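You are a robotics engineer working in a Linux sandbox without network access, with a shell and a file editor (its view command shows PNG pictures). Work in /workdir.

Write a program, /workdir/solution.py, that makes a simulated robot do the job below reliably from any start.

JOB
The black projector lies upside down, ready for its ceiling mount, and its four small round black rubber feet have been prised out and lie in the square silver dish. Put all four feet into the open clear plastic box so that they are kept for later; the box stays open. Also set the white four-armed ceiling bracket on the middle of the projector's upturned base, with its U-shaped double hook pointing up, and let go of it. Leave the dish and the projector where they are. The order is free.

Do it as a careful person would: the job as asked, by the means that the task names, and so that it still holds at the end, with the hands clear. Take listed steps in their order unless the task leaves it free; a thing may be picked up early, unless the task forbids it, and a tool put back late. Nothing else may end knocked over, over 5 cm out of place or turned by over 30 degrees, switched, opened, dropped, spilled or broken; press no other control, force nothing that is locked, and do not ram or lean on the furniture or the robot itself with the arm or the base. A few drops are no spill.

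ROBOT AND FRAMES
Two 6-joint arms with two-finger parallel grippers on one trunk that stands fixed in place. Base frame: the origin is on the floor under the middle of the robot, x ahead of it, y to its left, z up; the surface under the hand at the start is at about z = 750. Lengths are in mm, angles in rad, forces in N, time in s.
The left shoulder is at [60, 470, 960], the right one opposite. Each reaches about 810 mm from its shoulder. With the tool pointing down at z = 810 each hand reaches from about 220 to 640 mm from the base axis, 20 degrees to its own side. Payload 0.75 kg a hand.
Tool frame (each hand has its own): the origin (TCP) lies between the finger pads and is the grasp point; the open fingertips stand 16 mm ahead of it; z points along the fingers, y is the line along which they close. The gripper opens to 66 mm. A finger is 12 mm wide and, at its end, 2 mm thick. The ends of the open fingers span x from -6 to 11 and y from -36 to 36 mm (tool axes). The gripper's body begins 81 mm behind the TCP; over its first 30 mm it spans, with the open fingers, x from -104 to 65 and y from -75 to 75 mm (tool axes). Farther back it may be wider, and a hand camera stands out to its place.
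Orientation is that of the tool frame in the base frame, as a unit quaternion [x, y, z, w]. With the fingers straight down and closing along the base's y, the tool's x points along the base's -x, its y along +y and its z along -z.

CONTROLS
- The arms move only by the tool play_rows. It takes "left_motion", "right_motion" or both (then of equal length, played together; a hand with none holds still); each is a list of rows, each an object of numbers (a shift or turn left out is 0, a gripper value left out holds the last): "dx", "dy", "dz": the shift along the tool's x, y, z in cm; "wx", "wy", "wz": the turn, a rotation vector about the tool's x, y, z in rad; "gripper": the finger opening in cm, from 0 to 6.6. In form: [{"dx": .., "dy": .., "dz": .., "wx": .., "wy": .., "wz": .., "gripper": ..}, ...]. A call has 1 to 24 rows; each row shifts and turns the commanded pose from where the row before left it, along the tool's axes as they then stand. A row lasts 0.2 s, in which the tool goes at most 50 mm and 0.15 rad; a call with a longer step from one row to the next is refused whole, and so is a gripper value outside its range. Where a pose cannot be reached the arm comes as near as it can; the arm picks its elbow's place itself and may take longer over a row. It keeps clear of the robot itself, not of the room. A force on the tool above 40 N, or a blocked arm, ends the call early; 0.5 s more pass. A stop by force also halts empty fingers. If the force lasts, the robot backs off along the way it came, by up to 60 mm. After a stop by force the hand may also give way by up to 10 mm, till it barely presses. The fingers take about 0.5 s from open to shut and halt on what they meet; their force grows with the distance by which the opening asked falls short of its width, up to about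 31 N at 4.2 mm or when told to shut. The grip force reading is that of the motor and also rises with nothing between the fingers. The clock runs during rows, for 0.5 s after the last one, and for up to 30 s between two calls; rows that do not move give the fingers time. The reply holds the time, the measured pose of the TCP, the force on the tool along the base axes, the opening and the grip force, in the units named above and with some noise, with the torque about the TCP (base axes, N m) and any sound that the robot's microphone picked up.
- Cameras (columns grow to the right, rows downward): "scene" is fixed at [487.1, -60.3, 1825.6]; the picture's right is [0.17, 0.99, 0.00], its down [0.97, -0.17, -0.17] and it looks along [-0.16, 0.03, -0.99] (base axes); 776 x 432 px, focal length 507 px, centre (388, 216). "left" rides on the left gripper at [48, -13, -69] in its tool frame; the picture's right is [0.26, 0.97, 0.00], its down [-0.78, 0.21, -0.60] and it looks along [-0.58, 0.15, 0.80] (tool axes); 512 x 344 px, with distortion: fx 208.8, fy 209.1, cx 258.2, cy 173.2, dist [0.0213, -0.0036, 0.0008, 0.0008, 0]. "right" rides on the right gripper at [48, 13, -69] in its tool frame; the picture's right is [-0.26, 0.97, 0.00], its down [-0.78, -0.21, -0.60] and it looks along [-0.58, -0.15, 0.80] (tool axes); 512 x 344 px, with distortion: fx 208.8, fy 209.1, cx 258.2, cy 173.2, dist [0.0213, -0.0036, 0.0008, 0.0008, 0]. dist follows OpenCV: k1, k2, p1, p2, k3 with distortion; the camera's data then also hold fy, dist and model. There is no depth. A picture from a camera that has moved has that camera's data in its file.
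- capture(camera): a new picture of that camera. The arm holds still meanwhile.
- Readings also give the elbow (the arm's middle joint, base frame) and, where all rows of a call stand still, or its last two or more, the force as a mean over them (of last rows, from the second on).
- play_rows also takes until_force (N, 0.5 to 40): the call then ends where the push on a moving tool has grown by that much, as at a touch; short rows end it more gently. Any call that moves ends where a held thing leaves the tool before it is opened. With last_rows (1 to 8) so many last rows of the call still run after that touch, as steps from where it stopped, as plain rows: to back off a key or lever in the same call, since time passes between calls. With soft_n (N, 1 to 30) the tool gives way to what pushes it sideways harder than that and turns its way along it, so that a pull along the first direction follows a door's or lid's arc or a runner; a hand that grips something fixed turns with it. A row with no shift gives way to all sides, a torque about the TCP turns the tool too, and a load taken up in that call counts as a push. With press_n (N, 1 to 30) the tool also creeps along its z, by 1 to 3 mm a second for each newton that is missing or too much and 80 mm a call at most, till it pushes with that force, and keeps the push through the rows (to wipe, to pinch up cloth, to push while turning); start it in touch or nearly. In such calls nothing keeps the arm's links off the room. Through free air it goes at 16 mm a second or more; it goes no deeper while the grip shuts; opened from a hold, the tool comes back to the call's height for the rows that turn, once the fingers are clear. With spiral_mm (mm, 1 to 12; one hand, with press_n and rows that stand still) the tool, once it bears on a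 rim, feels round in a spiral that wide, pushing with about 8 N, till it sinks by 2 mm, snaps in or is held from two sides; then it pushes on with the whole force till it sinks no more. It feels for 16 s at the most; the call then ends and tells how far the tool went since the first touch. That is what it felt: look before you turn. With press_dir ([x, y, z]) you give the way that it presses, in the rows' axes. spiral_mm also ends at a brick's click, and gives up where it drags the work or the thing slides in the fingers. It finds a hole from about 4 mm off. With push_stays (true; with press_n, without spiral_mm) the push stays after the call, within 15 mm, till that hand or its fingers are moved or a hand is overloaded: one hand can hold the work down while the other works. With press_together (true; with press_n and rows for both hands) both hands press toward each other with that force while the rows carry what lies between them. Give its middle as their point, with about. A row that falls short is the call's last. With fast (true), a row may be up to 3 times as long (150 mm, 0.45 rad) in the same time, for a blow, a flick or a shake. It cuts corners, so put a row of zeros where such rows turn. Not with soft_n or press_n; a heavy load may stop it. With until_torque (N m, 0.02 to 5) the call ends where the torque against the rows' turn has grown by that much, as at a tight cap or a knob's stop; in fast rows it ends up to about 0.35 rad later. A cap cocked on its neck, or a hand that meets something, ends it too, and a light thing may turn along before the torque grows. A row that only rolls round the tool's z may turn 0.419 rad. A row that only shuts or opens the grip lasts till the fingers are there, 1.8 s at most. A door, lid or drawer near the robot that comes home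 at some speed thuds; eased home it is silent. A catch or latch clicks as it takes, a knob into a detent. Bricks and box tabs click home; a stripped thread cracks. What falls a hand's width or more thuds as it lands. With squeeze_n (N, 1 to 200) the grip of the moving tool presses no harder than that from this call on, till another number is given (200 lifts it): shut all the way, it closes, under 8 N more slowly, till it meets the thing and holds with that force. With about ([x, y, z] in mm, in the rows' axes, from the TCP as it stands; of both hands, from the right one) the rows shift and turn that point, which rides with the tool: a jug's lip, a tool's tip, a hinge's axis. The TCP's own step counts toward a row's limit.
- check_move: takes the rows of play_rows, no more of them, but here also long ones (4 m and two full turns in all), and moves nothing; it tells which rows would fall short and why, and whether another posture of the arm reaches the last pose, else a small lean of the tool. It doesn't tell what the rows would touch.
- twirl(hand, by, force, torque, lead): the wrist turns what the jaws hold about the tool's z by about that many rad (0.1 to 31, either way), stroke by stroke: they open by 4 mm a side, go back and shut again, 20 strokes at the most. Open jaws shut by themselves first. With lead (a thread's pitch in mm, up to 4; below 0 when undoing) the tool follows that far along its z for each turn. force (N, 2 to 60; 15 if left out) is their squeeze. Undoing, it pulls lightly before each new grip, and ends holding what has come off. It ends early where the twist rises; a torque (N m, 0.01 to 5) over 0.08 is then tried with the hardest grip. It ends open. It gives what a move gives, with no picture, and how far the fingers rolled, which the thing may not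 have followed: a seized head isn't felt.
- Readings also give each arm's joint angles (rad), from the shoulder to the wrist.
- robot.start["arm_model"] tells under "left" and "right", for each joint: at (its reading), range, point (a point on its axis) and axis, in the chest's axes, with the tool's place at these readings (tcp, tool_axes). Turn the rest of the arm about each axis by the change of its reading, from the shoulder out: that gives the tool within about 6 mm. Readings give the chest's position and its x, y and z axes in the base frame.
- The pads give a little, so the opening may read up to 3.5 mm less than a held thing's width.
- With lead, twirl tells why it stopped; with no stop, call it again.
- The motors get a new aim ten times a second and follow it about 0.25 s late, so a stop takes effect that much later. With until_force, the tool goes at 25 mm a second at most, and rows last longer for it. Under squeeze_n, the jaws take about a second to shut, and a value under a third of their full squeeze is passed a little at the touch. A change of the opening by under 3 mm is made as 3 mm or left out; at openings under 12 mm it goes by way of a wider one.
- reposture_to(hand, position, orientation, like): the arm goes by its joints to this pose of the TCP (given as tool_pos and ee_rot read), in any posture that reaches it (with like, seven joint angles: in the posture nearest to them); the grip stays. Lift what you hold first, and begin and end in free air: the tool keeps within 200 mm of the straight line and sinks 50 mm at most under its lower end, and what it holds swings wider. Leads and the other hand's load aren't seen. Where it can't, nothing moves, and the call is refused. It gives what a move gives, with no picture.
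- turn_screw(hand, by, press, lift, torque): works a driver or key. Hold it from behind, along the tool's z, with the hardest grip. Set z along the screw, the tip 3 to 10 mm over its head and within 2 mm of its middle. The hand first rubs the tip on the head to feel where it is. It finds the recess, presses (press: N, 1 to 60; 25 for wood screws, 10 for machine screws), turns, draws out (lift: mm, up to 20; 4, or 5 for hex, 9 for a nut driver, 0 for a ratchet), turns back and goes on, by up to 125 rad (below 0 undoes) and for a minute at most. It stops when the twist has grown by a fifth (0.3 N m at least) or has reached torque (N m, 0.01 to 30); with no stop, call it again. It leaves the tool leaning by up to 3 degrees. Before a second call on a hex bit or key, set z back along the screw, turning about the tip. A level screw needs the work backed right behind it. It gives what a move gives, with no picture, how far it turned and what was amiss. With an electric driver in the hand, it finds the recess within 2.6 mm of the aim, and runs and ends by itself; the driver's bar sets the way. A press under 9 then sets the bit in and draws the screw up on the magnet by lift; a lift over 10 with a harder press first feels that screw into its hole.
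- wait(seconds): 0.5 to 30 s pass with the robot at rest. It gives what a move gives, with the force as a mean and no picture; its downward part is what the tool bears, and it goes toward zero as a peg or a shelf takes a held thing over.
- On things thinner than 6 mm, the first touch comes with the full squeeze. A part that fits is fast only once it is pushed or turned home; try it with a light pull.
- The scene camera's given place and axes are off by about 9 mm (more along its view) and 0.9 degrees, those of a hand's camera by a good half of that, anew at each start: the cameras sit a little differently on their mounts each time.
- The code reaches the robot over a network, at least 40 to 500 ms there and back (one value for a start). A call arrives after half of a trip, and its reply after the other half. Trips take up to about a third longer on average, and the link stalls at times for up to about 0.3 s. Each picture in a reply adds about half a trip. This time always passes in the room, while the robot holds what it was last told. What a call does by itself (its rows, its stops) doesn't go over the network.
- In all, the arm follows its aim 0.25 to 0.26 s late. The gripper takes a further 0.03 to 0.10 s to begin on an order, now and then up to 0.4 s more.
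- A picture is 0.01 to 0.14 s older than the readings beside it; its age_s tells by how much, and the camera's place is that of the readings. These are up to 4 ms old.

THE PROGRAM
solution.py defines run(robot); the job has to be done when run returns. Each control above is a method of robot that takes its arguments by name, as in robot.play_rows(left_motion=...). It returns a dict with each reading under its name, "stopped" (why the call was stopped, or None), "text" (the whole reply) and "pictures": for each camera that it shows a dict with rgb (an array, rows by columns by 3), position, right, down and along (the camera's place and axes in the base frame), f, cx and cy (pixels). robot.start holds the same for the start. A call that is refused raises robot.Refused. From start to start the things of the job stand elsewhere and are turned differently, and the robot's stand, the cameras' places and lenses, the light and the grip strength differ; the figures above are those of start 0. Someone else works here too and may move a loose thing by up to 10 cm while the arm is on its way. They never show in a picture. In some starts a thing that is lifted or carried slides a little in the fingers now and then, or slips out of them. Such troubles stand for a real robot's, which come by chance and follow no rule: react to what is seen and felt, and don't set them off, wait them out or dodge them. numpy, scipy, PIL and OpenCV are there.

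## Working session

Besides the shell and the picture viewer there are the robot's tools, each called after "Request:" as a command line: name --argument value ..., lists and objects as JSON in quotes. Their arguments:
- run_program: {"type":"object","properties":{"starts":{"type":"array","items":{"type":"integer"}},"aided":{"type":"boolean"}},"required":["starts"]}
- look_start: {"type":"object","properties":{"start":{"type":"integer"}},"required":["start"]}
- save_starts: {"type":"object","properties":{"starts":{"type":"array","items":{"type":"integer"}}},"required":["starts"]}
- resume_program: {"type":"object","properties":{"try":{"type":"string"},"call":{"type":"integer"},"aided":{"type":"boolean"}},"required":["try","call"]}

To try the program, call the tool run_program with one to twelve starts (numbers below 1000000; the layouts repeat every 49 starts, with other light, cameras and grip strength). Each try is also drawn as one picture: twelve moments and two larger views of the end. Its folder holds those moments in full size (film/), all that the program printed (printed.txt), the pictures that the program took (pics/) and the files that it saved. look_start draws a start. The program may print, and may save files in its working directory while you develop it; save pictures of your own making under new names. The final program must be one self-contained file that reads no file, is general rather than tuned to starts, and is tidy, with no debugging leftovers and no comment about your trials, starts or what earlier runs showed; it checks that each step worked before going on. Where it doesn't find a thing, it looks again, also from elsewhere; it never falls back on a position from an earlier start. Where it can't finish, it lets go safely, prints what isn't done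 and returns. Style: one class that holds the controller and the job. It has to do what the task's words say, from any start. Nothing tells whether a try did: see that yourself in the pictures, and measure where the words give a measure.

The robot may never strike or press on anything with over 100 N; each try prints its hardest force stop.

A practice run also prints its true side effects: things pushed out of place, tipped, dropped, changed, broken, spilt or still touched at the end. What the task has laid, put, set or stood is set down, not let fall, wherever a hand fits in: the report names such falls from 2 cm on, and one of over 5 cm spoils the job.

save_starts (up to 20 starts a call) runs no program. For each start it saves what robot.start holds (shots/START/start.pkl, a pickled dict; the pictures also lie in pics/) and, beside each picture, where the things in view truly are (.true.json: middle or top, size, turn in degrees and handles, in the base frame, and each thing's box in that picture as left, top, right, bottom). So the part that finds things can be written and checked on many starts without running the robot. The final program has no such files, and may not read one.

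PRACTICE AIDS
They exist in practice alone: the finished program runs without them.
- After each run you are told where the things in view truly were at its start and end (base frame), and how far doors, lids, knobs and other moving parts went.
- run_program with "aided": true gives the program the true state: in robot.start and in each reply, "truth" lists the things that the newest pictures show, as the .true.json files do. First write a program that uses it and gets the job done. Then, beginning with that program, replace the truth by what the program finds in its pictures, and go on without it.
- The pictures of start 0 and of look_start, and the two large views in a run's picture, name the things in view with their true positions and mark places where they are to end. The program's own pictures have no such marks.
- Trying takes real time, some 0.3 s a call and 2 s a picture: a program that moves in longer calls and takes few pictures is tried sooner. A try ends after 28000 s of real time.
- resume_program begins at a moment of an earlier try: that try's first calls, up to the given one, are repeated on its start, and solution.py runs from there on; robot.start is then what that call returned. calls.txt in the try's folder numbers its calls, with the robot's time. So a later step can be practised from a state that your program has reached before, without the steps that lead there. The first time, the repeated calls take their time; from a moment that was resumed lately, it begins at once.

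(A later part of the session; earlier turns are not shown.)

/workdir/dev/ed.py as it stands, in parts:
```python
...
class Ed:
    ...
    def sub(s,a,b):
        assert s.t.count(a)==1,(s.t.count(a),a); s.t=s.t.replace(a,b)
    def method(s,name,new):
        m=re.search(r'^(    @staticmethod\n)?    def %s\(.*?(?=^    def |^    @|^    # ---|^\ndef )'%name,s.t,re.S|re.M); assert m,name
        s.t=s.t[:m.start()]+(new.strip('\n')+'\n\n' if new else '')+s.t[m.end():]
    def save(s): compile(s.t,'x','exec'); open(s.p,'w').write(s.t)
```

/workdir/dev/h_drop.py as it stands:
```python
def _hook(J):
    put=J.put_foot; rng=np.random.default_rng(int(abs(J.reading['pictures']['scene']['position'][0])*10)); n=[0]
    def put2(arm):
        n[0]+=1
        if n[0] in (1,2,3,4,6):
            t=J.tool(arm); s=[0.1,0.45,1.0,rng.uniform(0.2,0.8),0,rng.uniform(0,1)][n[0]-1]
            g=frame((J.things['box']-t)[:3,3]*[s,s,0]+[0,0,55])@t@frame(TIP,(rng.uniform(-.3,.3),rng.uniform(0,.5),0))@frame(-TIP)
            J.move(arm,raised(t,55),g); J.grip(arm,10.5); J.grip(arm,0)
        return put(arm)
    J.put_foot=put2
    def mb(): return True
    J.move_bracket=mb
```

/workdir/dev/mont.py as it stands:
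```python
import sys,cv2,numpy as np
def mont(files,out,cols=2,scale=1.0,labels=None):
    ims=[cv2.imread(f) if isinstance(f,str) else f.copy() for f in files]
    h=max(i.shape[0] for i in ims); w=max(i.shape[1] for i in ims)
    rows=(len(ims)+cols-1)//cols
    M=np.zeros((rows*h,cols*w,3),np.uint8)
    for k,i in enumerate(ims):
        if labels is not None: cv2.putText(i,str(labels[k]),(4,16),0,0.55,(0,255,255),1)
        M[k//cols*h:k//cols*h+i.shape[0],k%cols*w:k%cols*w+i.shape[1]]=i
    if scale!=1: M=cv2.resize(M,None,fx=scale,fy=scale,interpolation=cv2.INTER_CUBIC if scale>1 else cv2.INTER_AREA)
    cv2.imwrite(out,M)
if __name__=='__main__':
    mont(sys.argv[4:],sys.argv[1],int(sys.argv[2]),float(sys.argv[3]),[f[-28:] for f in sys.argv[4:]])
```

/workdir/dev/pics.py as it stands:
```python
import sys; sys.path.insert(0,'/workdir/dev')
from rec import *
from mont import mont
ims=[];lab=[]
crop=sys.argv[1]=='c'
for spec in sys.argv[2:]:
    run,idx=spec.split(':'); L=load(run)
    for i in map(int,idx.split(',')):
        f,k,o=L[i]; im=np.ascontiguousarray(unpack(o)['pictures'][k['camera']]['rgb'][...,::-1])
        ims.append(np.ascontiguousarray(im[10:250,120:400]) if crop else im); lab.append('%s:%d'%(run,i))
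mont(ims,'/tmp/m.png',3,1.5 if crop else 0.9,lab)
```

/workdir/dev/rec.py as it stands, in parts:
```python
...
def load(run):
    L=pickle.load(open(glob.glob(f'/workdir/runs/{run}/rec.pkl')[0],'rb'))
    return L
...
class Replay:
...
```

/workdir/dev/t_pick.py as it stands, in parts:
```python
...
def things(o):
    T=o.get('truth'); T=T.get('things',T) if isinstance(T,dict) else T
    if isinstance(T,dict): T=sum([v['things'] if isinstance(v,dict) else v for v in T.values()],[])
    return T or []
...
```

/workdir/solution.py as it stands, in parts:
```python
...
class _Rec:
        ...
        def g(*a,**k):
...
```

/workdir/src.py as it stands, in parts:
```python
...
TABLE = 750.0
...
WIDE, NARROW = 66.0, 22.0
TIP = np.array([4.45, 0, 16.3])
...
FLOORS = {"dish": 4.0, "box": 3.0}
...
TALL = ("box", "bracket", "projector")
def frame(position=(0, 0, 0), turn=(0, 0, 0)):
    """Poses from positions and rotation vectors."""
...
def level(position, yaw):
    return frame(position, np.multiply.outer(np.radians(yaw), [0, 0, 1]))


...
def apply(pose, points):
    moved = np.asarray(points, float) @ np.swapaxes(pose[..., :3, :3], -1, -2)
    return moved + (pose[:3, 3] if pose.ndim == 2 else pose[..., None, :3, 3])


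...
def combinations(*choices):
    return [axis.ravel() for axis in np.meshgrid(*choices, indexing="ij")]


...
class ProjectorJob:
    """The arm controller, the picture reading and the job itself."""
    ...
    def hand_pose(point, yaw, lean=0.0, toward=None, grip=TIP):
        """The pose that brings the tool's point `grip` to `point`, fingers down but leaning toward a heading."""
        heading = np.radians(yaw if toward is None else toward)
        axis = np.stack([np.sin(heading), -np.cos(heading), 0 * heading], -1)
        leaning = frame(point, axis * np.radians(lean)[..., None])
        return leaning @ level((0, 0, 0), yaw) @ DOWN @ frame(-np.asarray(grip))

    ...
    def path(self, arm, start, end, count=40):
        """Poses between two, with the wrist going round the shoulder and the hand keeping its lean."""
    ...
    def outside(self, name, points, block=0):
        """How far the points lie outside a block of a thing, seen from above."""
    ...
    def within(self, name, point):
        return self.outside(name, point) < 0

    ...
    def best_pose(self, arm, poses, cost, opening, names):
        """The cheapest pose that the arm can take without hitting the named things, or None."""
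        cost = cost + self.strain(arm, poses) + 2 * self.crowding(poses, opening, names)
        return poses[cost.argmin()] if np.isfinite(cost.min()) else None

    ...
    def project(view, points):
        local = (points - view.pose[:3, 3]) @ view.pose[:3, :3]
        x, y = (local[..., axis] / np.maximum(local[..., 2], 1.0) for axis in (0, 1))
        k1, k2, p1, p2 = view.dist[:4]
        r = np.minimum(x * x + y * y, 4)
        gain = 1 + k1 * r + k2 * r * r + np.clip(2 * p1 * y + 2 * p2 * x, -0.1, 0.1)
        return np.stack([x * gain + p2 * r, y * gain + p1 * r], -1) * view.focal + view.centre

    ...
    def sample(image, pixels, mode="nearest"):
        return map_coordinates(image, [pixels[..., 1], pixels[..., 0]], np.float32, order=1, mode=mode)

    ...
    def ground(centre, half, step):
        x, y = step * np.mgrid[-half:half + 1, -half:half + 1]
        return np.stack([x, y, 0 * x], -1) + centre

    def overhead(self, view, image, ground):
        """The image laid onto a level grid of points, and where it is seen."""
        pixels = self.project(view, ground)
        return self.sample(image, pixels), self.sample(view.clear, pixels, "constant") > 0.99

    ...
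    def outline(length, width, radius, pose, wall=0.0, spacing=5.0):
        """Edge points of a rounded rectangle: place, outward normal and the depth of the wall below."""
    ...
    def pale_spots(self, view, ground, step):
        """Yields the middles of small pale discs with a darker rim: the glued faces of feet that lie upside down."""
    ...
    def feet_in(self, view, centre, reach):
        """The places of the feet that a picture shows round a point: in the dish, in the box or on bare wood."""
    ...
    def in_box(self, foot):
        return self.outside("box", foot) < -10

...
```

View /tmp/m.png

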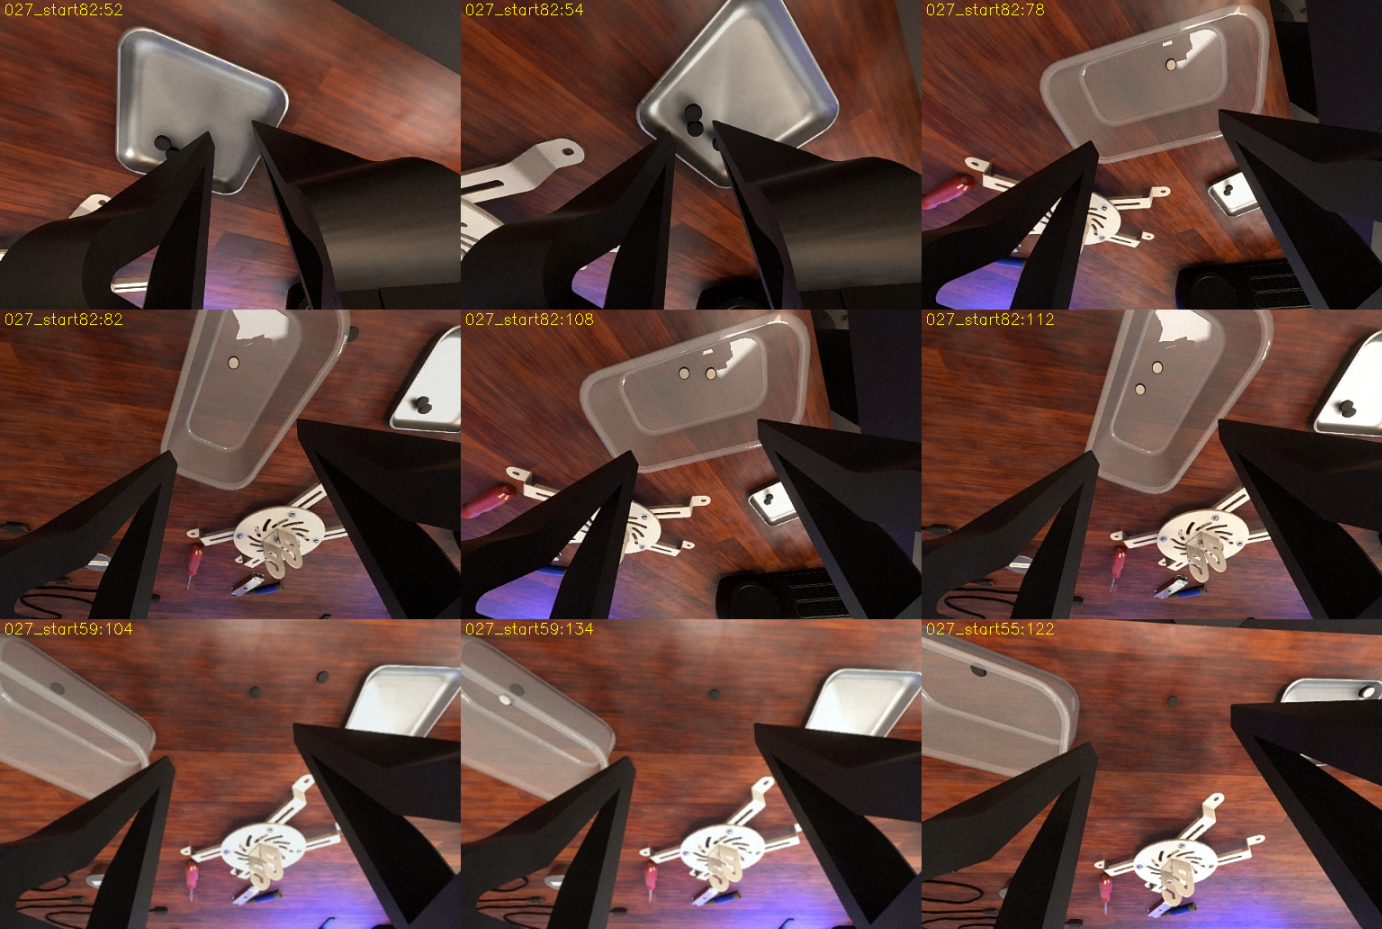

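```bash
cd /workdir && cat dev/rec.py dev/tr.sh dev/ed.py; ls dev; sh dev/tr.sh 027_start55 88 112 | cut -c1-200
```

```text
import sys; sys.path.insert(0,'/workdir')
import pickle,cv2,numpy as np,glob
np.set_printoptions(precision=1,suppress=True,linewidth=200)
def load(run):
    L=pickle.load(open(glob.glob(f'/workdir/runs/{run}/rec.pkl')[0],'rb'))
    return L
def unpack(o):
    o=dict(o); o['pictures']={c:dict(p,rgb=cv2.imdecode(p['rgb'],1)) for c,p in o['pictures'].items()}; return o
class Replay:
    class Refused(Exception): pass
    def __init__(s,L): s.L=L; s.i=0; s.start=unpack(L[0][2])
    def __getattr__(s,n):
        def f(**k):
            s.i+=1; assert s.L[s.i][0]==n,(s.i,n,s.L[s.i][0]); return unpack(s.L[s.i][2])
        return f
#!/bin/sh
awk -v a=$2 -v b=$3 '$1>=a && $1<=b' /workdir/runs/$1/trace.txt | grep -vE "${4:-match|learn|settle}" | sed 's/lag.*\]\]//; s/-> None//' | cut -c1-${5:-150}
import re
class Ed:
    def __init__(s,p='/workdir/src.py'): s.p=p; s.t=open(p).read()
    def sub(s,a,b):
        assert s.t.count(a)==1,(s.t.count(a),a); s.t=s.t.replace(a,b)
    def method(s,name,new):
        m=re.search(r'^(    @staticmethod\n)?    def %s\(.*?(?=^    def |^    @|^    # ---|^\ndef )'%name,s.t,re.S|re.M); assert m,name
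        s.t=s.t[:m.start()]+(new.strip('\n')+'\n\n' if new else '')+s.t[m.end():]
    def save(s): compile(s.t,'x','exec'); open(s.p,'w').write(s.t)
base.py
build.sh
calls.py
ed.py
fingfit.py
geo.py
h_cling.py
h_drop.py
h_keep.py
h_stick.py
h_stick2.py
mont.py
pics.py
rec.py
see.py
src_v1.py
src_v2.py
src_v3.py
suffix.py
t_17.py
t_bundle.py
t_cling.py
t_drop.py
t_end.py
t_feet.py
t_feet_stat.py
t_fric.py
t_hand.py
t_lag.py
t_mount.py
t_mount2.py
t_off.py
t_pick.py
t_plan.py
t_plan2.py
t_plan3.py
t_plan4.py
t_scene.py
t_stop.py
t_tau.py
tab.py
tr.sh
truth.py
 88    move(R, <297.1 -345.3 934.9 y-17.6 t0.2>)  err [-0.4, -0.5, 0.6] rot 0.1  g 18.0
 89 stow_foot() -> False
 89  inspect(R, dish, (-10, 0, 100), 66.0) -> viewR
 89   move(R, <332.6 -56.3 861.5 y56.6 t0.0>)  err [0.9, -0.2, -0.6] rot 0.2  g 65.8
 91  feet_in(viewR, [337.5, -48.0, 750.0], 60) -> ([302.0, -14.6, 754.0])
 91  pick_foot(R, [302.0, -14.6, 754.0]) -> False
 91   move(R, <304.1 -10.7 792.3 y62.0 t0.0>)  err [-1.4, -0.4, -1.6] rot 0.2  g 22.1
 93   feet_in(viewR, [302.0, -14.6, 754.0], 110) -> ([303.2, -13.8, 754.0])
 93   pinch(R, <305.3 -9.8 770.3 y62.0 t0.0>) 
 93     move(R, <305.3 -9.8 780.3 y62.0 t0.0>)  err [0.2, -0.3, 1.0] rot 0.3  g 22.1
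 94    touch_down(R, <305.3 -9.8 770.3 y62.0 t0.0>, 0.5, 0.0) 
 94     move(R, <305.3 -9.8 770.8 y62.0 t0.0>)  err [-1.6, 3.8, 6.5] rot 0.7  g 22.1
 95    move(R, <305.3 -9.8 778.1 y62.0 t0.0>)  err [1.7, 0.6, 1.2] rot 0.4  g 22.1
 96    move(R, <305.3 -9.8 777.3 y62.0 t0.0>)  err [0.8, 0.8, 1.5] rot 0.4  g 22.1
 97    move(R, <305.3 -9.8 776.7 y62.0 t0.0>)  err [0.7, 1.7, 2.6] rot 0.5  g 21.9
 98    move(R, <305.3 -9.8 776.1 y62.0 t0.0>)  err [1.6, 2.1, 3.2] rot 0.7  g 22.1
 99 stow_foot() -> False
 99  inspect(R, dish, (-10, 0, 100), 66.0) -> viewR
 99   move(R, <332.5 -56.0 861.5 y56.6 t0.0>)  err [0.7, 0.4, 0.4] rot 0.2  g 65.5
101  feet_in(viewR, [321.8, -37.4, 750.0], 60) -> ([286.3, -4.8, 754.0])
101  pick_foot(R, [286.3, -4.8, 754.0]) -> False
101   move(R, <288.2 -0.8 792.3 y64.1 t0.0>)  err [0.9, 0.0, 0.8] rot 0.1  g 21.9
103   feet_in(viewR, [286.3, -4.8, 754.0], 110) -> ()
103 stow_foot() -> False
103  inspect(R, dish, (-10, 0, 100), 66.0) -> viewR
103   move(R, <321.1 -45.6 861.5 y58.4 t0.0>)  err [0.6, 0.9, -0.9] rot 0.2  g 66.0
105  feet_in(viewR, [324.5, -36.5, 750.0], 60) -> ([289.2, -3.1, 754.0])
105  pick_foot(R, [289.2, -3.1, 754.0]) -> False
105   move(R, <291.1 0.9 792.3 y63.9 t0.0>)  err [-1.9, -1.0, -0.7] rot 0.3  g 21.9
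107   feet_in(viewR, [289.2, -3.1, 754.0], 110) -> ()
107 stow_foot() -> False
107  inspect(R, dish, (-10, 0, 100), 66.0) -> viewR
107   move(R, <322.0 -45.5 861.5 y58.3 t0.0>)  err [0.8, 0.3, -1.2] rot 0.3  g 65.5
109  feet_in(viewR, [325.8, -36.4, 750.0], 60) -> ([290.6, -2.9, 754.0])
109  pick_foot(R, [290.6, -2.9, 754.0]) -> False
109   move(R, <292.6 1.1 792.3 y63.7 t0.0>)  err [-0.4, -1.4, -1.0] rot 0.5  g 22.3
111   feet_in(viewR, [290.6, -2.9, 754.0], 110) -> ()
111 stow_foot() -> True
111  inspect(R, dish, (-10, 0, 100), 66.0) -> viewR
111   move(R, <323.1 -45.9 861.5 y58.2 t0.0>)  err [-0.5, 2.3, 1.4] rot 0.5  g 66.0
```

```bash
cd /workdir && python3 dev/pics.py c 027_start55:90,92,100,102,106,110
```

```text
(no output)
```

View /tmp/m.png

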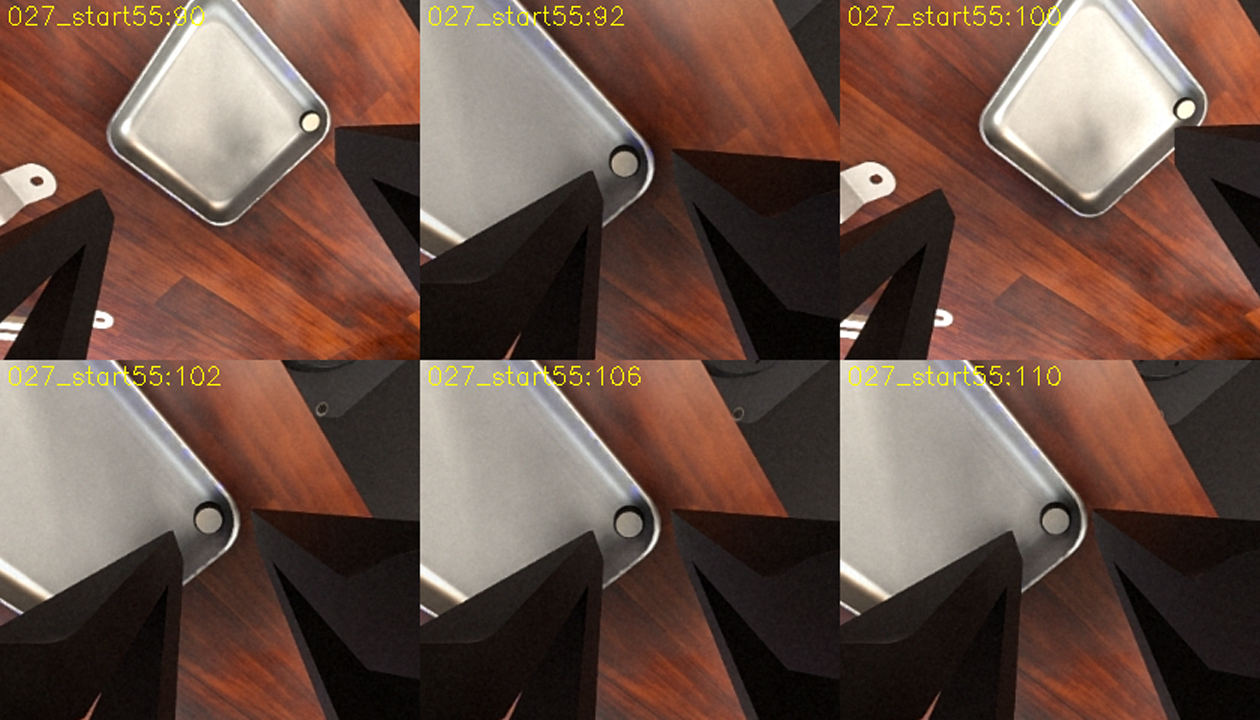

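```bash
cd /workdir && cat dev/t_feet_stat.py; sed -n 1,12p dev/t_pick.py; ls /tmp/*.pkl 2>/dev/null | head; ls runs | tr '\n' ' '; df -h /tmp | tail -1; free -g | head -2
```

```text
import pickle,numpy as np
np.set_printoptions(precision=2,suppress=True,linewidth=200)
R=pickle.load(open('/tmp/f1.pkl','rb'))+pickle.load(open('/tmp/f2.pkl','rb'))
for w in ('dish','box','table'):
    for tr in (1,0):
        A=np.array([r[5:] for r in R if r[4]==w and (r[3]<8)==tr])
        if len(A): print(w,tr,len(A),'sharp',np.percentile(A[:,0],[0,3,50,90,100]),'log',np.percentile(A[:,1],[0,3,50,90,100]),'short',np.percentile(A[:,4],[0,3,50,100]),'out',np.percentile(A[:,7],[0,50,100]))
import sys,re; sys.path.insert(0,'/workdir/dev')
from rec import *
def things(o):
    T=o.get('truth'); T=T.get('things',T) if isinstance(T,dict) else T
    if isinstance(T,dict): T=sum([v['things'] if isinstance(v,dict) else v for v in T.values()],[])
    return T or []
if __name__=='__main__':
  for run in sys.argv[1:]:
    L=load(run); D={}
    for i,(f,k,o) in enumerate(L):
        d=[t['centre'] for t in things(o) if 'dish' in t['name']]
        D[i]=np.array(d[0]) if d else D.get(i-1,np.zeros(3))
/tmp/cams.pkl
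/tmp/f1.pkl
/tmp/f2.pkl
/tmp/fric.pkl
/tmp/hand.pkl
003_start11 004_start0 005_start0 005_start3 006_start0 007_start1 007_start10 007_start25 007_start27 007_start3 007_start9 008_start1 008_start9 009_start9 010_start1 010_start4 011_start1 011_start17 011_start27 012_start25 013_start27 014_start27 015_start25 015_start27 016_start27 017_start14 017_start17 017_start4 017_start7 018_start17 018_start19 018_start27 018_start31 018_start4 018_start9 019_start4 020_start25 021_start25 022_start11 022_start13 022_start17 022_start20 022_start4 022_start9 023_start20 023_start53 024_start55 024_start74 024_start82 025_start82 026_start82 027_start55 027_start59 027_start82 /dev/vda        252G  3.0G   79G   4% /
               total        used        free      shared  buff/cache   available
Mem:               3           0           3           0           0           3
```

```bash
cd /workdir && export OMP_NUM_THREADS=1 && cat dev/t_feet.py; ls runs/027_start55; cat > dev/mkviews.py <<'E'
# replays runs with their own program and stores every feet_in call
import sys,copy,os; sys.path.insert(0,'/workdir/dev')
from t_pick import *
os.makedirs('/tmp/views',exist_ok=True)
for run in sys.argv[2:]:
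    L=load(run); g={}
    exec(open(sys.argv[1]).read() if sys.argv[1]!='own' else open(f'/workdir/runs/{run}/solution.py').read(),g)
    R=Replay(L); J=g['ProjectorJob'](R); out=[]; fi=J.feet_in
    def f(view,c,r):
        res=fi(view,c,r); v=copy.copy(view); v.arm=bool(view.arm) or None
        for k in ('light','green','pale','redness'):
            if hasattr(v,k): setattr(v,k,np.float16(getattr(v,k)))
        out.append(dict(i=R.i,view=v,c=np.array(c),r=r,things=copy.deepcopy(J.things),res=res,truth=[t for t in things(L[R.i][2]) if 'rubber' in t['name']],all=things(L[R.i][2]))); return res
    J.feet_in=f; g.get('_hook',lambda j:0)(J)
    try: J.run()
    except (AssertionError,IndexError) as e: print('diverged',e)
    pickle.dump(out,open(f'/tmp/views/{run}.pkl','wb')); print(run,len(out))
E
cat src.py dev/h_drop.py > /tmp/drop.py; (python3 dev/mkviews.py /tmp/drop.py 027_start55 027_start59 & python3 dev/mkviews.py /tmp/drop.py 027_start82; wait)
```

```text
import sys,inspect,textwrap; sys.path.insert(0,'/workdir/dev')
from t_pick import *
import src
from src import *
code=textwrap.dedent(inspect.getsource(ProjectorJob.feet_in))
code=code.replace("                feet.append(place)","""                feet.append(place)
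                m=np.uint8(labels==k); rim=cv2.morphologyEx(m,cv2.MORPH_GRADIENT,np.ones((3,3)))>0
                core=np.median(light[m>0]); ring=(cv2.dilate(m,np.ones((13,13)))>0)&(cv2.dilate(m,np.ones((9,9)))==0)
                g=np.hypot(*np.gradient(light))/step; gl=np.hypot(*np.gradient(np.log(light+5)))/step
                FEAT[tuple(place)]=(np.median(g[rim])/(np.median(light[ring])-core),np.median(gl[rim]),np.linalg.norm(place-view.pose[:3,3]),limit,short,long,np.median(shade[m>0]))""")
src.FEAT={}; exec(code,src.__dict__); ProjectorJob.feet_in=src.feet_in
class One:
    def __init__(s,st): s.start=st
    def capture(s,camera): return s.next
rows=[]
for run in sys.argv[2:]:
    L=load(run); R=One(unpack(L[0][2])); J=ProjectorJob(R)
    for i,(f,k,o) in enumerate(L[:140]):
        if f!='capture': J.reading=o; continue
        R.next=unpack(o)
        if k['camera']=='scene':
            if len(J.things)<4:
                for a in J.arms: a.parked=True
                J.survey()
            continue
        a=J.arms[k['camera']=='left']; v=J.look(a); p=J.tool(a)[:3,3]
        n=min(('dish','box','bracket'),key=lambda n:np.linalg.norm(J.things[n][:2,3]-p[:2]))
        if not J.observe(v,n): continue
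        T=[t['centre'] for x in (o,J.reading) for t in things(x) if 'rubber' in t['name']]
        for ft in J.feet_in(v,p,130):
            d=min([np.linalg.norm(ft[:2]-t[:2]) for t in T]+[99]); rows.append((run,i,n,d,'dish' if J.within('dish',ft) else 'box' if J.within('box',ft) else 'table',*src.FEAT[tuple(ft)],float(J.outside('dish',ft))))
pickle.dump(rows,open(sys.argv[1],'wb'))
calls.txt
film
film.png
pics
printed.txt
rec.pkl
solution.py
trace.txt
Not done: only 3 of 4 rubber feet were seen in the box.
Not done: the bracket was not seen on the middle of the projector.
027_start82 42
Not done: only 1 of 4 rubber feet were seen in the box.
Not done: the bracket was not seen on the middle of the projector.
027_start55 48
Not done: only 2 of 4 rubber feet were seen in the box.
Not done: the bracket was not seen on the middle of the projector.
027_start59 43
```

```bash
cd /workdir && export OMP_NUM_THREADS=1 && python3 - <<'E'
t=open('dev/mkviews.py').read()
t=t.replace("setattr(v,k,np.float16(getattr(v,k)))","delattr(v,k)")
t=t.replace("    J.feet_in=f;","""    lk=J.look
    def look(arm=None):
        v=lk(arm); v.i=R.i; v.png=L[R.i][2]['pictures'][L[R.i][1]['camera']]['rgb']; return v
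    J.look=look
    J.feet_in=f;""").replace("i=R.i,view","i=view.i,view").replace("things(L[R.i][2])","things(L[view.i][2])")
open('dev/mkviews.py','w').write(t)
E
cat > dev/t_det.py <<'E'
import sys,os; sys.path.insert(0,'/workdir/dev')
from rec import *
import src
from src import *
def views(pat='*'):
    for p in sorted(glob.glob(f'/tmp/views/{pat}.pkl')):
        for d in pickle.load(open(p,'rb')):
            v=d['view']; red,green,blue=cv2.split(cv2.GaussianBlur(np.float32(cv2.imdecode(v.png,1)),(0,0),0.6))
            v.light=np.maximum(red,blue); v.green=green; v.redness=(red-green)/(red+20)
            J=ProjectorJob.__new__(ProjectorJob); J.things=d['things']; d['run']=os.path.basename(p)[:-4]; yield J,d
            del v.light,v.green,v.redness
if __name__=='__main__':
    from collections import defaultdict
    S=defaultdict(list)
    for J,d in views(sys.argv[1] if len(sys.argv)>1 else '*'):
        v=d['view']; res=J.feet_in(v,d['c'],d['r']); T=[np.array(t['centre']) for t in d['truth']]
        wh=lambda p:('hand' if v.arm else 'scene')+' '+('dish' if J.within('dish',p) else 'box' if J.in_box(p) else 'table')
        tag='%s:%d'%(d['run'].replace('_start','s'),d['i'])
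        for p in res: S[wh(p),'ok' if any(np.linalg.norm((p-t)[:2])<14 for t in T) else 'FALSE'].append(tag)
        for t in T:
            if np.abs((t-d['c'])[:2]).max()<d['r']-8 and t[2]<765 and not any(np.linalg.norm((p-t)[:2])<14 for p in res):
                ring=J.outline(18,18,9,frame(t))[:,:3]
                if J.sample(v.clear,J.project(v,ring),'constant').min()>.99: S[wh(t),'MISS'].append(tag)
    for k in sorted(S): print(k,len(S[k]),' '.join(S[k][:14]) if k[1]!='ok' else '')
E
(python3 dev/mkviews.py own 027_start55 027_start59 022_start11 022_start13 022_start17 024_start55 024_start74 018_start19 >/dev/null & python3 dev/mkviews.py own 027_start82 022_start20 022_start4 022_start9 024_start82 018_start27 018_start31 023_start53 > /dev/null; wait); python3 dev/t_det.py
```

```text
('hand box', 'FALSE') 2 022s20:154 027s82:80
('hand box', 'MISS') 20 022s20:154 024s55:107 024s55:113 024s55:127 024s55:149 024s55:179 024s55:211 024s55:217 024s55:241 024s55:277 024s55:311 024s55:349 024s55:371 024s55:405
('hand box', 'ok') 267 
('hand dish', 'FALSE') 61 018s19:91 022s17:59 022s20:9 022s20:9 022s20:9 022s20:11 022s20:11 022s20:11 022s20:28 022s20:28 022s20:30 022s20:30 022s20:30 022s20:46
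('hand dish', 'MISS') 65 022s20:9 022s20:9 022s20:9 022s20:11 022s20:11 022s20:11 022s20:28 022s20:28 022s20:30 022s20:30 022s20:46 022s20:46 022s20:46 022s20:48
('hand dish', 'ok') 429 
('hand table', 'MISS') 10 027s55:122 027s55:166 027s59:104 027s59:104 027s59:134 027s59:134 027s59:140 027s59:163 027s59:163 027s59:169
('hand table', 'ok') 6 
('scene box', 'MISS') 32 024s55:103 024s55:103 024s55:103 024s55:141 024s55:141 024s55:141 024s55:175 024s55:175 024s55:175 024s55:207 024s55:207 024s55:207 024s55:231 024s55:231
('scene box', 'ok') 10 
('scene dish', 'MISS') 18 024s55:103 024s55:141 024s55:175 024s55:207 024s55:231 024s55:269 024s55:305 024s55:339 024s55:365 024s55:399 027s55:120 027s55:164 027s82:84 027s82:84
('scene table', 'MISS') 7 027s59:102 027s59:102 027s59:102 027s59:132 027s59:132 027s59:161 027s59:161
('scene table', 'ok') 1 
```

```bash
cd /workdir && export OMP_NUM_THREADS=1 && python3 - <<'E'
t=open('dev/t_det.py').read()
t=t.replace("T=[np.array(t['centre']) for t in d['truth']]","T=true_feet(J,d)")
t=t.replace("if __name__","""def true_feet(J,d):
    offs=[(np.array(t['centre']),J.things[n][:3,3]) for t in d['all'] for n,key in (('dish','dish'),('box','plastic box')) if key in t['name']]
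    out=[]
    for t in d['truth']:
        c=np.array(t['centre'],float)
        if offs: a,b=min(offs,key=lambda o:np.linalg.norm(o[0]-c)); c=c+(b-a)*[1,1,0]
        out.append(c)
    return out
if __name__""")
open('dev/t_det.py','w').write(t)
E
python3 - <<'E'
import sys; sys.path.insert(0,'/workdir/dev')
from t_det import *
for J,d in views('027_start59'):
    if not d['view'].arm: print([t['name'] for t in d['all']]); break
E
python3 dev/t_det.py | cut -c1-260
```

```text
['rubber foot', 'food box', 'rubber foot', 'rubber foot', 'rubber foot', 'ceiling bracket', 'projector', 'screw dish', 'dust filter', 'lid', 'tilt foot']
('hand box', 'FALSE') 1 027s82:80
('hand box', 'MISS') 17 024s55:113 024s55:127 024s55:149 024s55:179 024s55:217 024s55:241 024s55:277 024s55:311 024s55:349 024s55:371 024s55:405 027s55:134 027s55:178 027s59:149
('hand box', 'ok') 268 
('hand dish', 'FALSE') 28 018s19:91 022s17:59 022s20:136 022s4:9 022s4:49 022s9:73 023s53:9 023s53:29 024s55:38 024s82:39 024s82:73 024s82:73 024s82:105 024s82:121
('hand dish', 'MISS') 29 024s55:115 024s55:151 024s55:181 024s55:243 024s55:279 024s55:313 024s55:373 027s82:29 027s82:29 027s82:50 027s82:50 027s82:54 027s82:56 027s82:56
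('hand dish', 'ok') 462 
('hand table', 'MISS') 10 027s55:122 027s55:166 027s59:104 027s59:104 027s59:134 027s59:134 027s59:140 027s59:163 027s59:163 027s59:169
('hand table', 'ok') 6 
('scene box', 'MISS') 32 024s55:103 024s55:103 024s55:103 024s55:141 024s55:141 024s55:141 024s55:175 024s55:175 024s55:175 024s55:207 024s55:207 024s55:207 024s55:231 024s55:231
('scene box', 'ok') 10 
('scene dish', 'MISS') 18 024s55:103 024s55:141 024s55:175 024s55:207 024s55:231 024s55:269 024s55:305 024s55:339 024s55:365 024s55:399 027s55:120 027s55:164 027s82:84 027s82:84
('scene table', 'MISS') 7 027s59:102 027s59:102 027s59:102 027s59:132 027s59:132 027s59:161 027s59:161
('scene table', 'ok') 1 
```

```bash
cd /workdir && export OMP_NUM_THREADS=1 && sed -i "s/'plastic box'/'food box'/" dev/t_det.py && cat > dev/t_false.py <<'E'
import sys; sys.path.insert(0,'/workdir/dev')
from t_det import *
from mont import mont
ims=[];lab=[]
for J,d in views(sys.argv[2] if len(sys.argv)>2 else '*'):
    v=d['view']
    if not v.arm and sys.argv[1]!='false': continue
    res=J.feet_in(v,d['c'],d['r']); T=true_feet(J,d)
    if sys.argv[1]=='false': P=[p for p in res if not any(np.linalg.norm((p-t)[:2])<10 for t in T)]
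    else: P=[t for t in T if np.abs((t-d['c'])[:2]).max()<d['r']-8 and t[2]<765 and not any(np.linalg.norm((p-t)[:2])<10 for p in res) and J.sample(v.clear,J.project(v,J.outline(18,18,9,frame(t))[:,:3]),'constant').min()>.99]
    for p in P:
        im=cv2.imdecode(v.png,1)[...,::-1].copy(); u=J.project(v,(p+[0,0,2.5])[None])[0]
        ims.append(cv2.resize(cv2.getRectSubPix(im,(50,50),tuple(map(float,u))),None,fx=3,fy=3)); lab.append('%s:%d'%(d['run'][1:].replace('_start','s'),d['i']))
print(len(ims))
if ims: mont(ims[-40:],'/tmp/m.png',8,1,lab[-40:])
E
python3 dev/t_false.py false
```

```text
31
```

View /tmp/m.png

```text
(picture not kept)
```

```bash
cd /workdir && export OMP_NUM_THREADS=1 && cp src.py dev/src_v4.py && cat > /tmp/feat.py <<'E'
import sys; sys.path.insert(0,'/workdir/dev')
from t_det import *
A=[];B=[]
for J,d in views():
    v=d['view']; T=true_feet(J,d); step=.5 if v.arm else 1.
    g=J.ground((*d['c'][:2],TABLE+5),int(d['r']/step),step)
    for s in J.pale_spots(v,g,step):
        if not (J.within('dish',s) or J.within('box',s)): continue
        pts=apply(level(s,np.arange(0,360,15)),np.outer(np.arange(4,9.1,.5),[1,0,0])); p=J.sample(v.green,J.project(v,pts))
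        rim=p[:,:5].min(1); out=p[:,5:].max(1); face=J.sample(v.green,J.project(v,s[None]))[0]
        A.append((any(np.linalg.norm((s-t)[:2])<10 for t in T),bool(v.arm),J.within('dish',s),*np.percentile(rim/out,[50,75]),np.median(rim)/face))
    for t in T:
        if t[2]<760 and not J.within('dish',t) and not J.in_box(t) and np.abs((t-d['c'])[:2]).max()<d['r']-8:
            if J.sample(v.clear,J.project(v,J.outline(18,18,9,frame(t))[:,:3]),'constant').min()<.99: continue
            g=J.ground((*t[:2],TABLE+5),int(30/step),step); light,seen=J.overhead(v,v.light,g); red,_=J.overhead(v,v.redness,g)
            disc = cv2.getStructuringElement(cv2.MORPH_ELLIPSE, (int(20 / step) + 1,) * 2)
            shade = light / (cv2.morphologyEx(light, cv2.MORPH_CLOSE, disc) + 1); near=np.linalg.norm((g-t)[...,:2],axis=-1)<12
            sh = np.hypot(*np.gradient(np.log(light + 5), step)); m=(shade<.62)&near&seen
            rim = cv2.morphologyEx(np.uint8(m), cv2.MORPH_GRADIENT, np.ones((3, 3))) > 0
            print(d['run'],d['i'],'H' if v.arm else 'S','minshade %.2f area %.0f area70 %.0f sharp %.2f red %.2f wood %.2f'%(shade[near&seen].min(),m.sum()*step**2,((shade<.72)&near&seen).sum()*step**2,np.median(sh[rim]) if m.any() else 0,red[near&seen].min(),np.median(red)))
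A=np.array(A,float); np.set_printoptions(precision=2)
for tr in (1,0):
  for dish in (0,1):
    a=A[(A[:,0]==tr)&(A[:,2]==dish)&(A[:,1]==1)]
    if len(a): print(tr,dish,len(a),[np.percentile(a[:,k],[0,10,50,90,100]) for k in (3,4,5)])
E
python3 /tmp/feat.py
```

```text
027_start55 122 H minshade 0.47 area 74 area70 102 sharp 0.15 red 0.09 wood 0.40
027_start55 166 H minshade 0.47 area 72 area70 98 sharp 0.17 red 0.08 wood 0.39
027_start59 74 H minshade 0.26 area 94 area70 109 sharp 0.36 red 0.04 wood 0.36
027_start59 102 S minshade 0.54 area 30 area70 69 sharp 0.08 red 0.22 wood 0.33
027_start59 102 S minshade 0.97 area 0 area70 0 sharp 0.00 red 0.38 wood 0.39
027_start59 102 S minshade 0.54 area 26 area70 62 sharp 0.08 red 0.26 wood 0.29
027_start59 104 H minshade 0.42 area 83 area70 114 sharp 0.18 red 0.05 wood 0.34
027_start59 104 H minshade 0.91 area 0 area70 0 sharp 0.00 red 0.38 wood 0.41
027_start59 104 H minshade 0.34 area 82 area70 99 sharp 0.29 red 0.05 wood 0.34
027_start59 106 H minshade 0.25 area 104 area70 136 sharp 0.28 red 0.04 wood 0.39
027_start59 106 H minshade 0.15 area 95 area70 113 sharp 0.27 red 0.00 wood 0.31
027_start59 132 S minshade 0.56 area 27 area70 68 sharp 0.07 red 0.22 wood 0.33
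027_start59 132 S minshade 0.97 area 0 area70 0 sharp 0.00 red 0.37 wood 0.39
027_start59 134 H minshade 0.42 area 84 area70 117 sharp 0.17 red 0.05 wood 0.35
027_start59 134 H minshade 0.92 area 0 area70 0 sharp 0.00 red 0.38 wood 0.41Traceback (most recent call last):
  File "/tmp/feat.py", line 20, in <module>
    print(d['run'],d['i'],'H' if v.arm else 'S','minshade %.2f area %.0f area70 %.0f sharp %.2f red %.2f wood %.2f'%(shade[near&seen].min(),m.sum()*step**2,((shade<.72)&near&seen).sum()*step**2,np.median(sh[rim]) if m.any() else 0,red[near&seen].min(),np.median(red)))
                                                                                                                     ~~~~~~~~~~~~~~~~~~~~^^
    return umr_minimum(a, axis, None, out, keepdims, initial, where)
ValueError: zero-size array to reduction operation minimum which has no identity
```

```bash
cd /workdir && export OMP_NUM_THREADS=1 && sed -i 's/^    for t in T:$/    for t in []:/' /tmp/feat.py && python3 /tmp/feat.py && python3 dev/t_false.py miss
```

```text
1 0 40 [array([0.47, 0.63, 0.79, 0.9 , 0.98]), array([0.6 , 0.78, 0.92, 0.98, 1.01]), array([0.39, 0.42, 0.47, 0.6 , 0.68])]
1 1 42 [array([0.33, 0.37, 0.58, 0.66, 0.73]), array([0.64, 0.66, 0.71, 0.77, 0.96]), array([0.22, 0.25, 0.28, 0.68, 0.73])]
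0 0 3 [array([1.02, 1.02, 1.05, 1.07, 1.08]), array([1.07, 1.07, 1.08, 1.09, 1.1 ]), array([0.51, 0.51, 0.52, 0.57, 0.58])]
0 1 28 [array([1.01, 1.02, 1.06, 1.09, 1.1 ]), array([1.04, 1.06, 1.09, 1.11, 1.13]), array([0.39, 0.4 , 0.42, 0.56, 0.67])]
56
```

View /tmp/m.png

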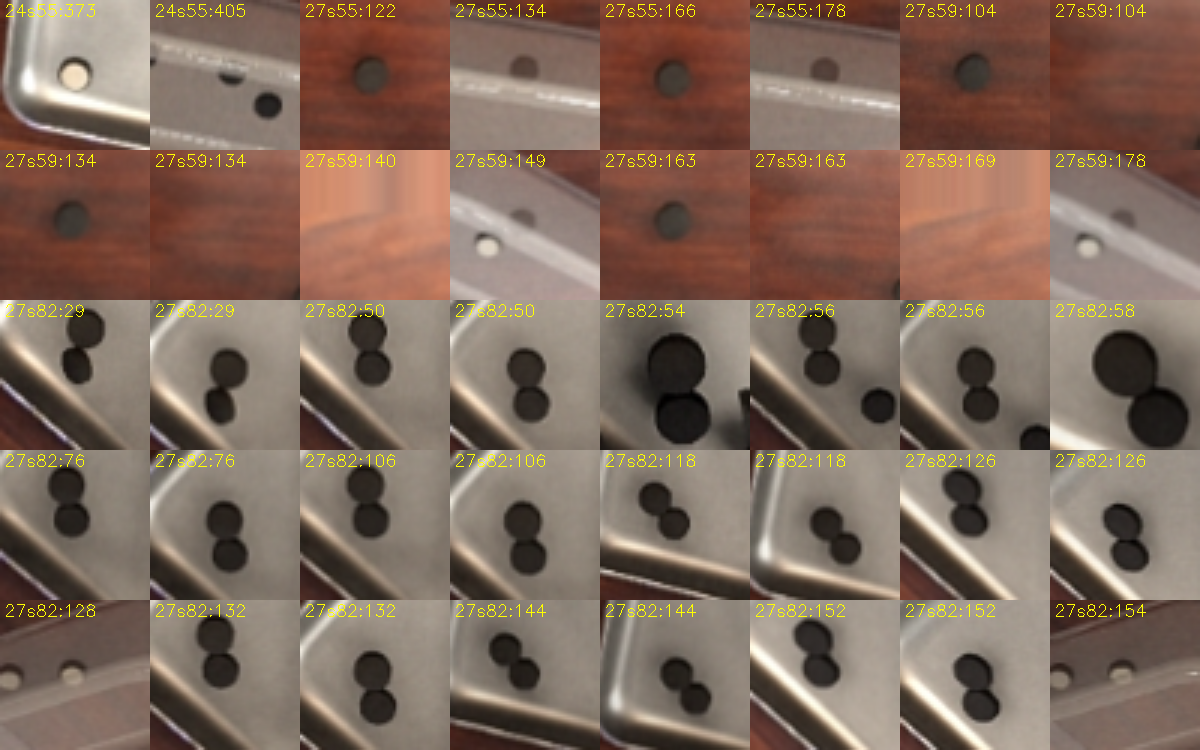

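```bash
cd /workdir && export OMP_NUM_THREADS=1 && python3 - <<'E'
import sys; sys.path.insert(0,'dev')
from ed import Ed
e=Ed()
e.method('black_spots','''
    def black_and_round(self, view, spot, step):
        short, long = 4 * np.sqrt(np.abs(np.linalg.eigvalsh(np.cov(spot[:, :2].T))))
        redness = self.sample(view.redness, self.project(view, spot.mean(0)[None]))[0]
        return (short > 5.5 and long < 17 and 0.92 * np.pi * short * long / 4 < len(spot) * step ** 2 < 190
                and redness < (0.2 if view.arm else 0.3))

    def black_spots(self, view, ground, step):
        """Yields the middles of small round black spots, also of two that touch. Reflections have a blurred rim."""
        light, seen = self.overhead(view, view.light, ground)
        disc = cv2.getStructuringElement(cv2.MORPH_ELLIPSE, (int(20 / step) + 1,) * 2)
        shade = light / (cv2.morphologyEx(light, cv2.MORPH_CLOSE, disc) + 1)
        sharpness = np.hypot(*np.gradient(np.log(light + 5), step))
        for limit in (0.62, 0.5, 0.4) if view.arm else (0.72, 0.62, 0.5):
            _, labels, boxes, _ = cv2.connectedComponentsWithStats(np.uint8((shade < limit) & seen))
            areas = boxes[:, 4] * step ** 2
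            for k in np.flatnonzero((areas > 35) & (areas < 380)):
                blob = ground[labels == k]
                in_dish, in_box = (self.within(name, blob.mean(0)) for name in FLOORS)
                rim = cv2.morphologyEx(np.uint8(labels == k), cv2.MORPH_GRADIENT, np.ones((3, 3))) > 0
                sharp = not view.arm or np.median(sharpness[rim]) > (0.2 if in_dish else 0.12)
                along = (blob - blob.mean(0)) @ np.linalg.eigh(np.cov(blob.T))[1][:, -1]
                spots = [blob[along < 0], blob[along > 0]] if (in_dish or in_box) and along.std() > 4.5 else [blob]
                if sharp and all(self.black_and_round(view, spot, step) for spot in spots):
                    yield from (spot.mean(0) for spot in spots)
''')
e.method('pale_spots','''
    def pale_spots(self, view, ground, step):
        """Yields the middles of small pale discs in a dark ring: the glued faces of feet that lie upside down."""
        green, seen = self.overhead(view, view.green, ground)
        x, y, _ = self.ground((0, 0, 0), int(6 / step), step).T
        radius, sector = np.hypot(x, y), np.round(np.arctan2(y, x) * 6 / np.pi) % 12
        face = cv2.erode(green, np.uint8(radius <= 2.5))
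        ring = [cv2.erode(green, np.uint8((sector == k) & (np.abs(radius - 5) <= 1))) for k in range(12)]
        count, labels = cv2.connectedComponents(np.uint8(seen & (np.max(ring, 0) + 10 < 0.85 * face)))
        for k in range(1, count):
            spot = ground[labels == k].mean(0)
            spokes = apply(level(spot, np.arange(0, 360, 15)), np.outer(np.linspace(4, 9, 11), [1, 0, 0]))
            shades = self.sample(view.green, self.project(view, spokes)) + 1
            if np.median(shades[:, :5].min(1) / shades[:, 5:].max(1)) < 0.95:
                yield spot
''')
e.sub('-7 < self.outside("dish", place) < 0','-5 < self.outside("dish", place) < 0')
e.method('foot_grasp','''
    def foot_grasp(self, arm, foot, others):
        """A pose with the fingertips on both sides of a foot, off centre where a wall or another foot is near."""
        heading = self.heading(arm, foot)
        turns, leans, x, y = combinations(np.arange(-120, 121, 10), np.arange(0, 36, 2.5), (0, -2, 2), (0, -4, 4))
        poses = self.hand_pose(foot, heading + turns, leans, heading, TIP + np.c_[x, y, 0 * x])
        tips = apply(poses, TIP + np.transpose(combinations((-5, 0, 5), (-NARROW / 2 - 2, NARROW / 2 + 2), 0)))
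        room = (self.outside("dish", tips) + 4) * (-1 if self.within("dish", foot) else 1) - 6
        for other in others:
            room = np.minimum(room, np.linalg.norm(tips - other, axis=-1) - 5)
        cost = (np.interp(room.min(1), (-20, 0, 3), (21, 1, 0)) + np.abs(x) + np.abs(y) / 2
                + np.ptp(tips[..., 2], axis=1) / 4 + np.abs(turns) / 200)
        return self.best_pose(arm, poses, cost, NARROW, TALL)
''')
e.save()
E
python3 dev/t_det.py | cut -c1-200; python3 dev/t_false.py false
```

```text
('hand box', 'MISS') 19 024s55:113 024s55:127 024s55:149 024s55:179 024s55:217 024s55:241 024s55:277 024s55:311 024s55:349 024s55:371 024s55:405 027s55:134 027s55:178 027s59:149
('hand box', 'ok') 263 
('hand dish', 'FALSE') 2 018s27:9 018s27:9
('hand dish', 'MISS') 7 024s55:115 024s55:151 024s55:181 024s55:243 024s55:279 024s55:313 024s55:373
('hand dish', 'ok') 492 
('hand table', 'MISS') 5 027s59:104 027s59:134 027s59:140 027s59:163 027s59:169
('hand table', 'ok') 11 
('scene box', 'MISS') 7 027s59:132 027s59:161 027s82:84 027s82:114 027s82:114 027s82:140 027s82:140
('scene box', 'ok') 35 
('scene dish', 'MISS') 12 024s55:103 024s55:141 024s55:175 024s55:207 024s55:231 024s55:269 024s55:305 024s55:339 024s55:365 024s55:399 027s55:120 027s55:164
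('scene dish', 'ok') 6 
('scene table', 'MISS') 3 027s59:102 027s59:132 027s59:161
('scene table', 'ok') 5 
2
```

```bash
cd /workdir && export OMP_NUM_THREADS=1 && python3 dev/pics.py c 018_start27:9 024_start55:115 027_start59:140
```

```text
(no output)
```

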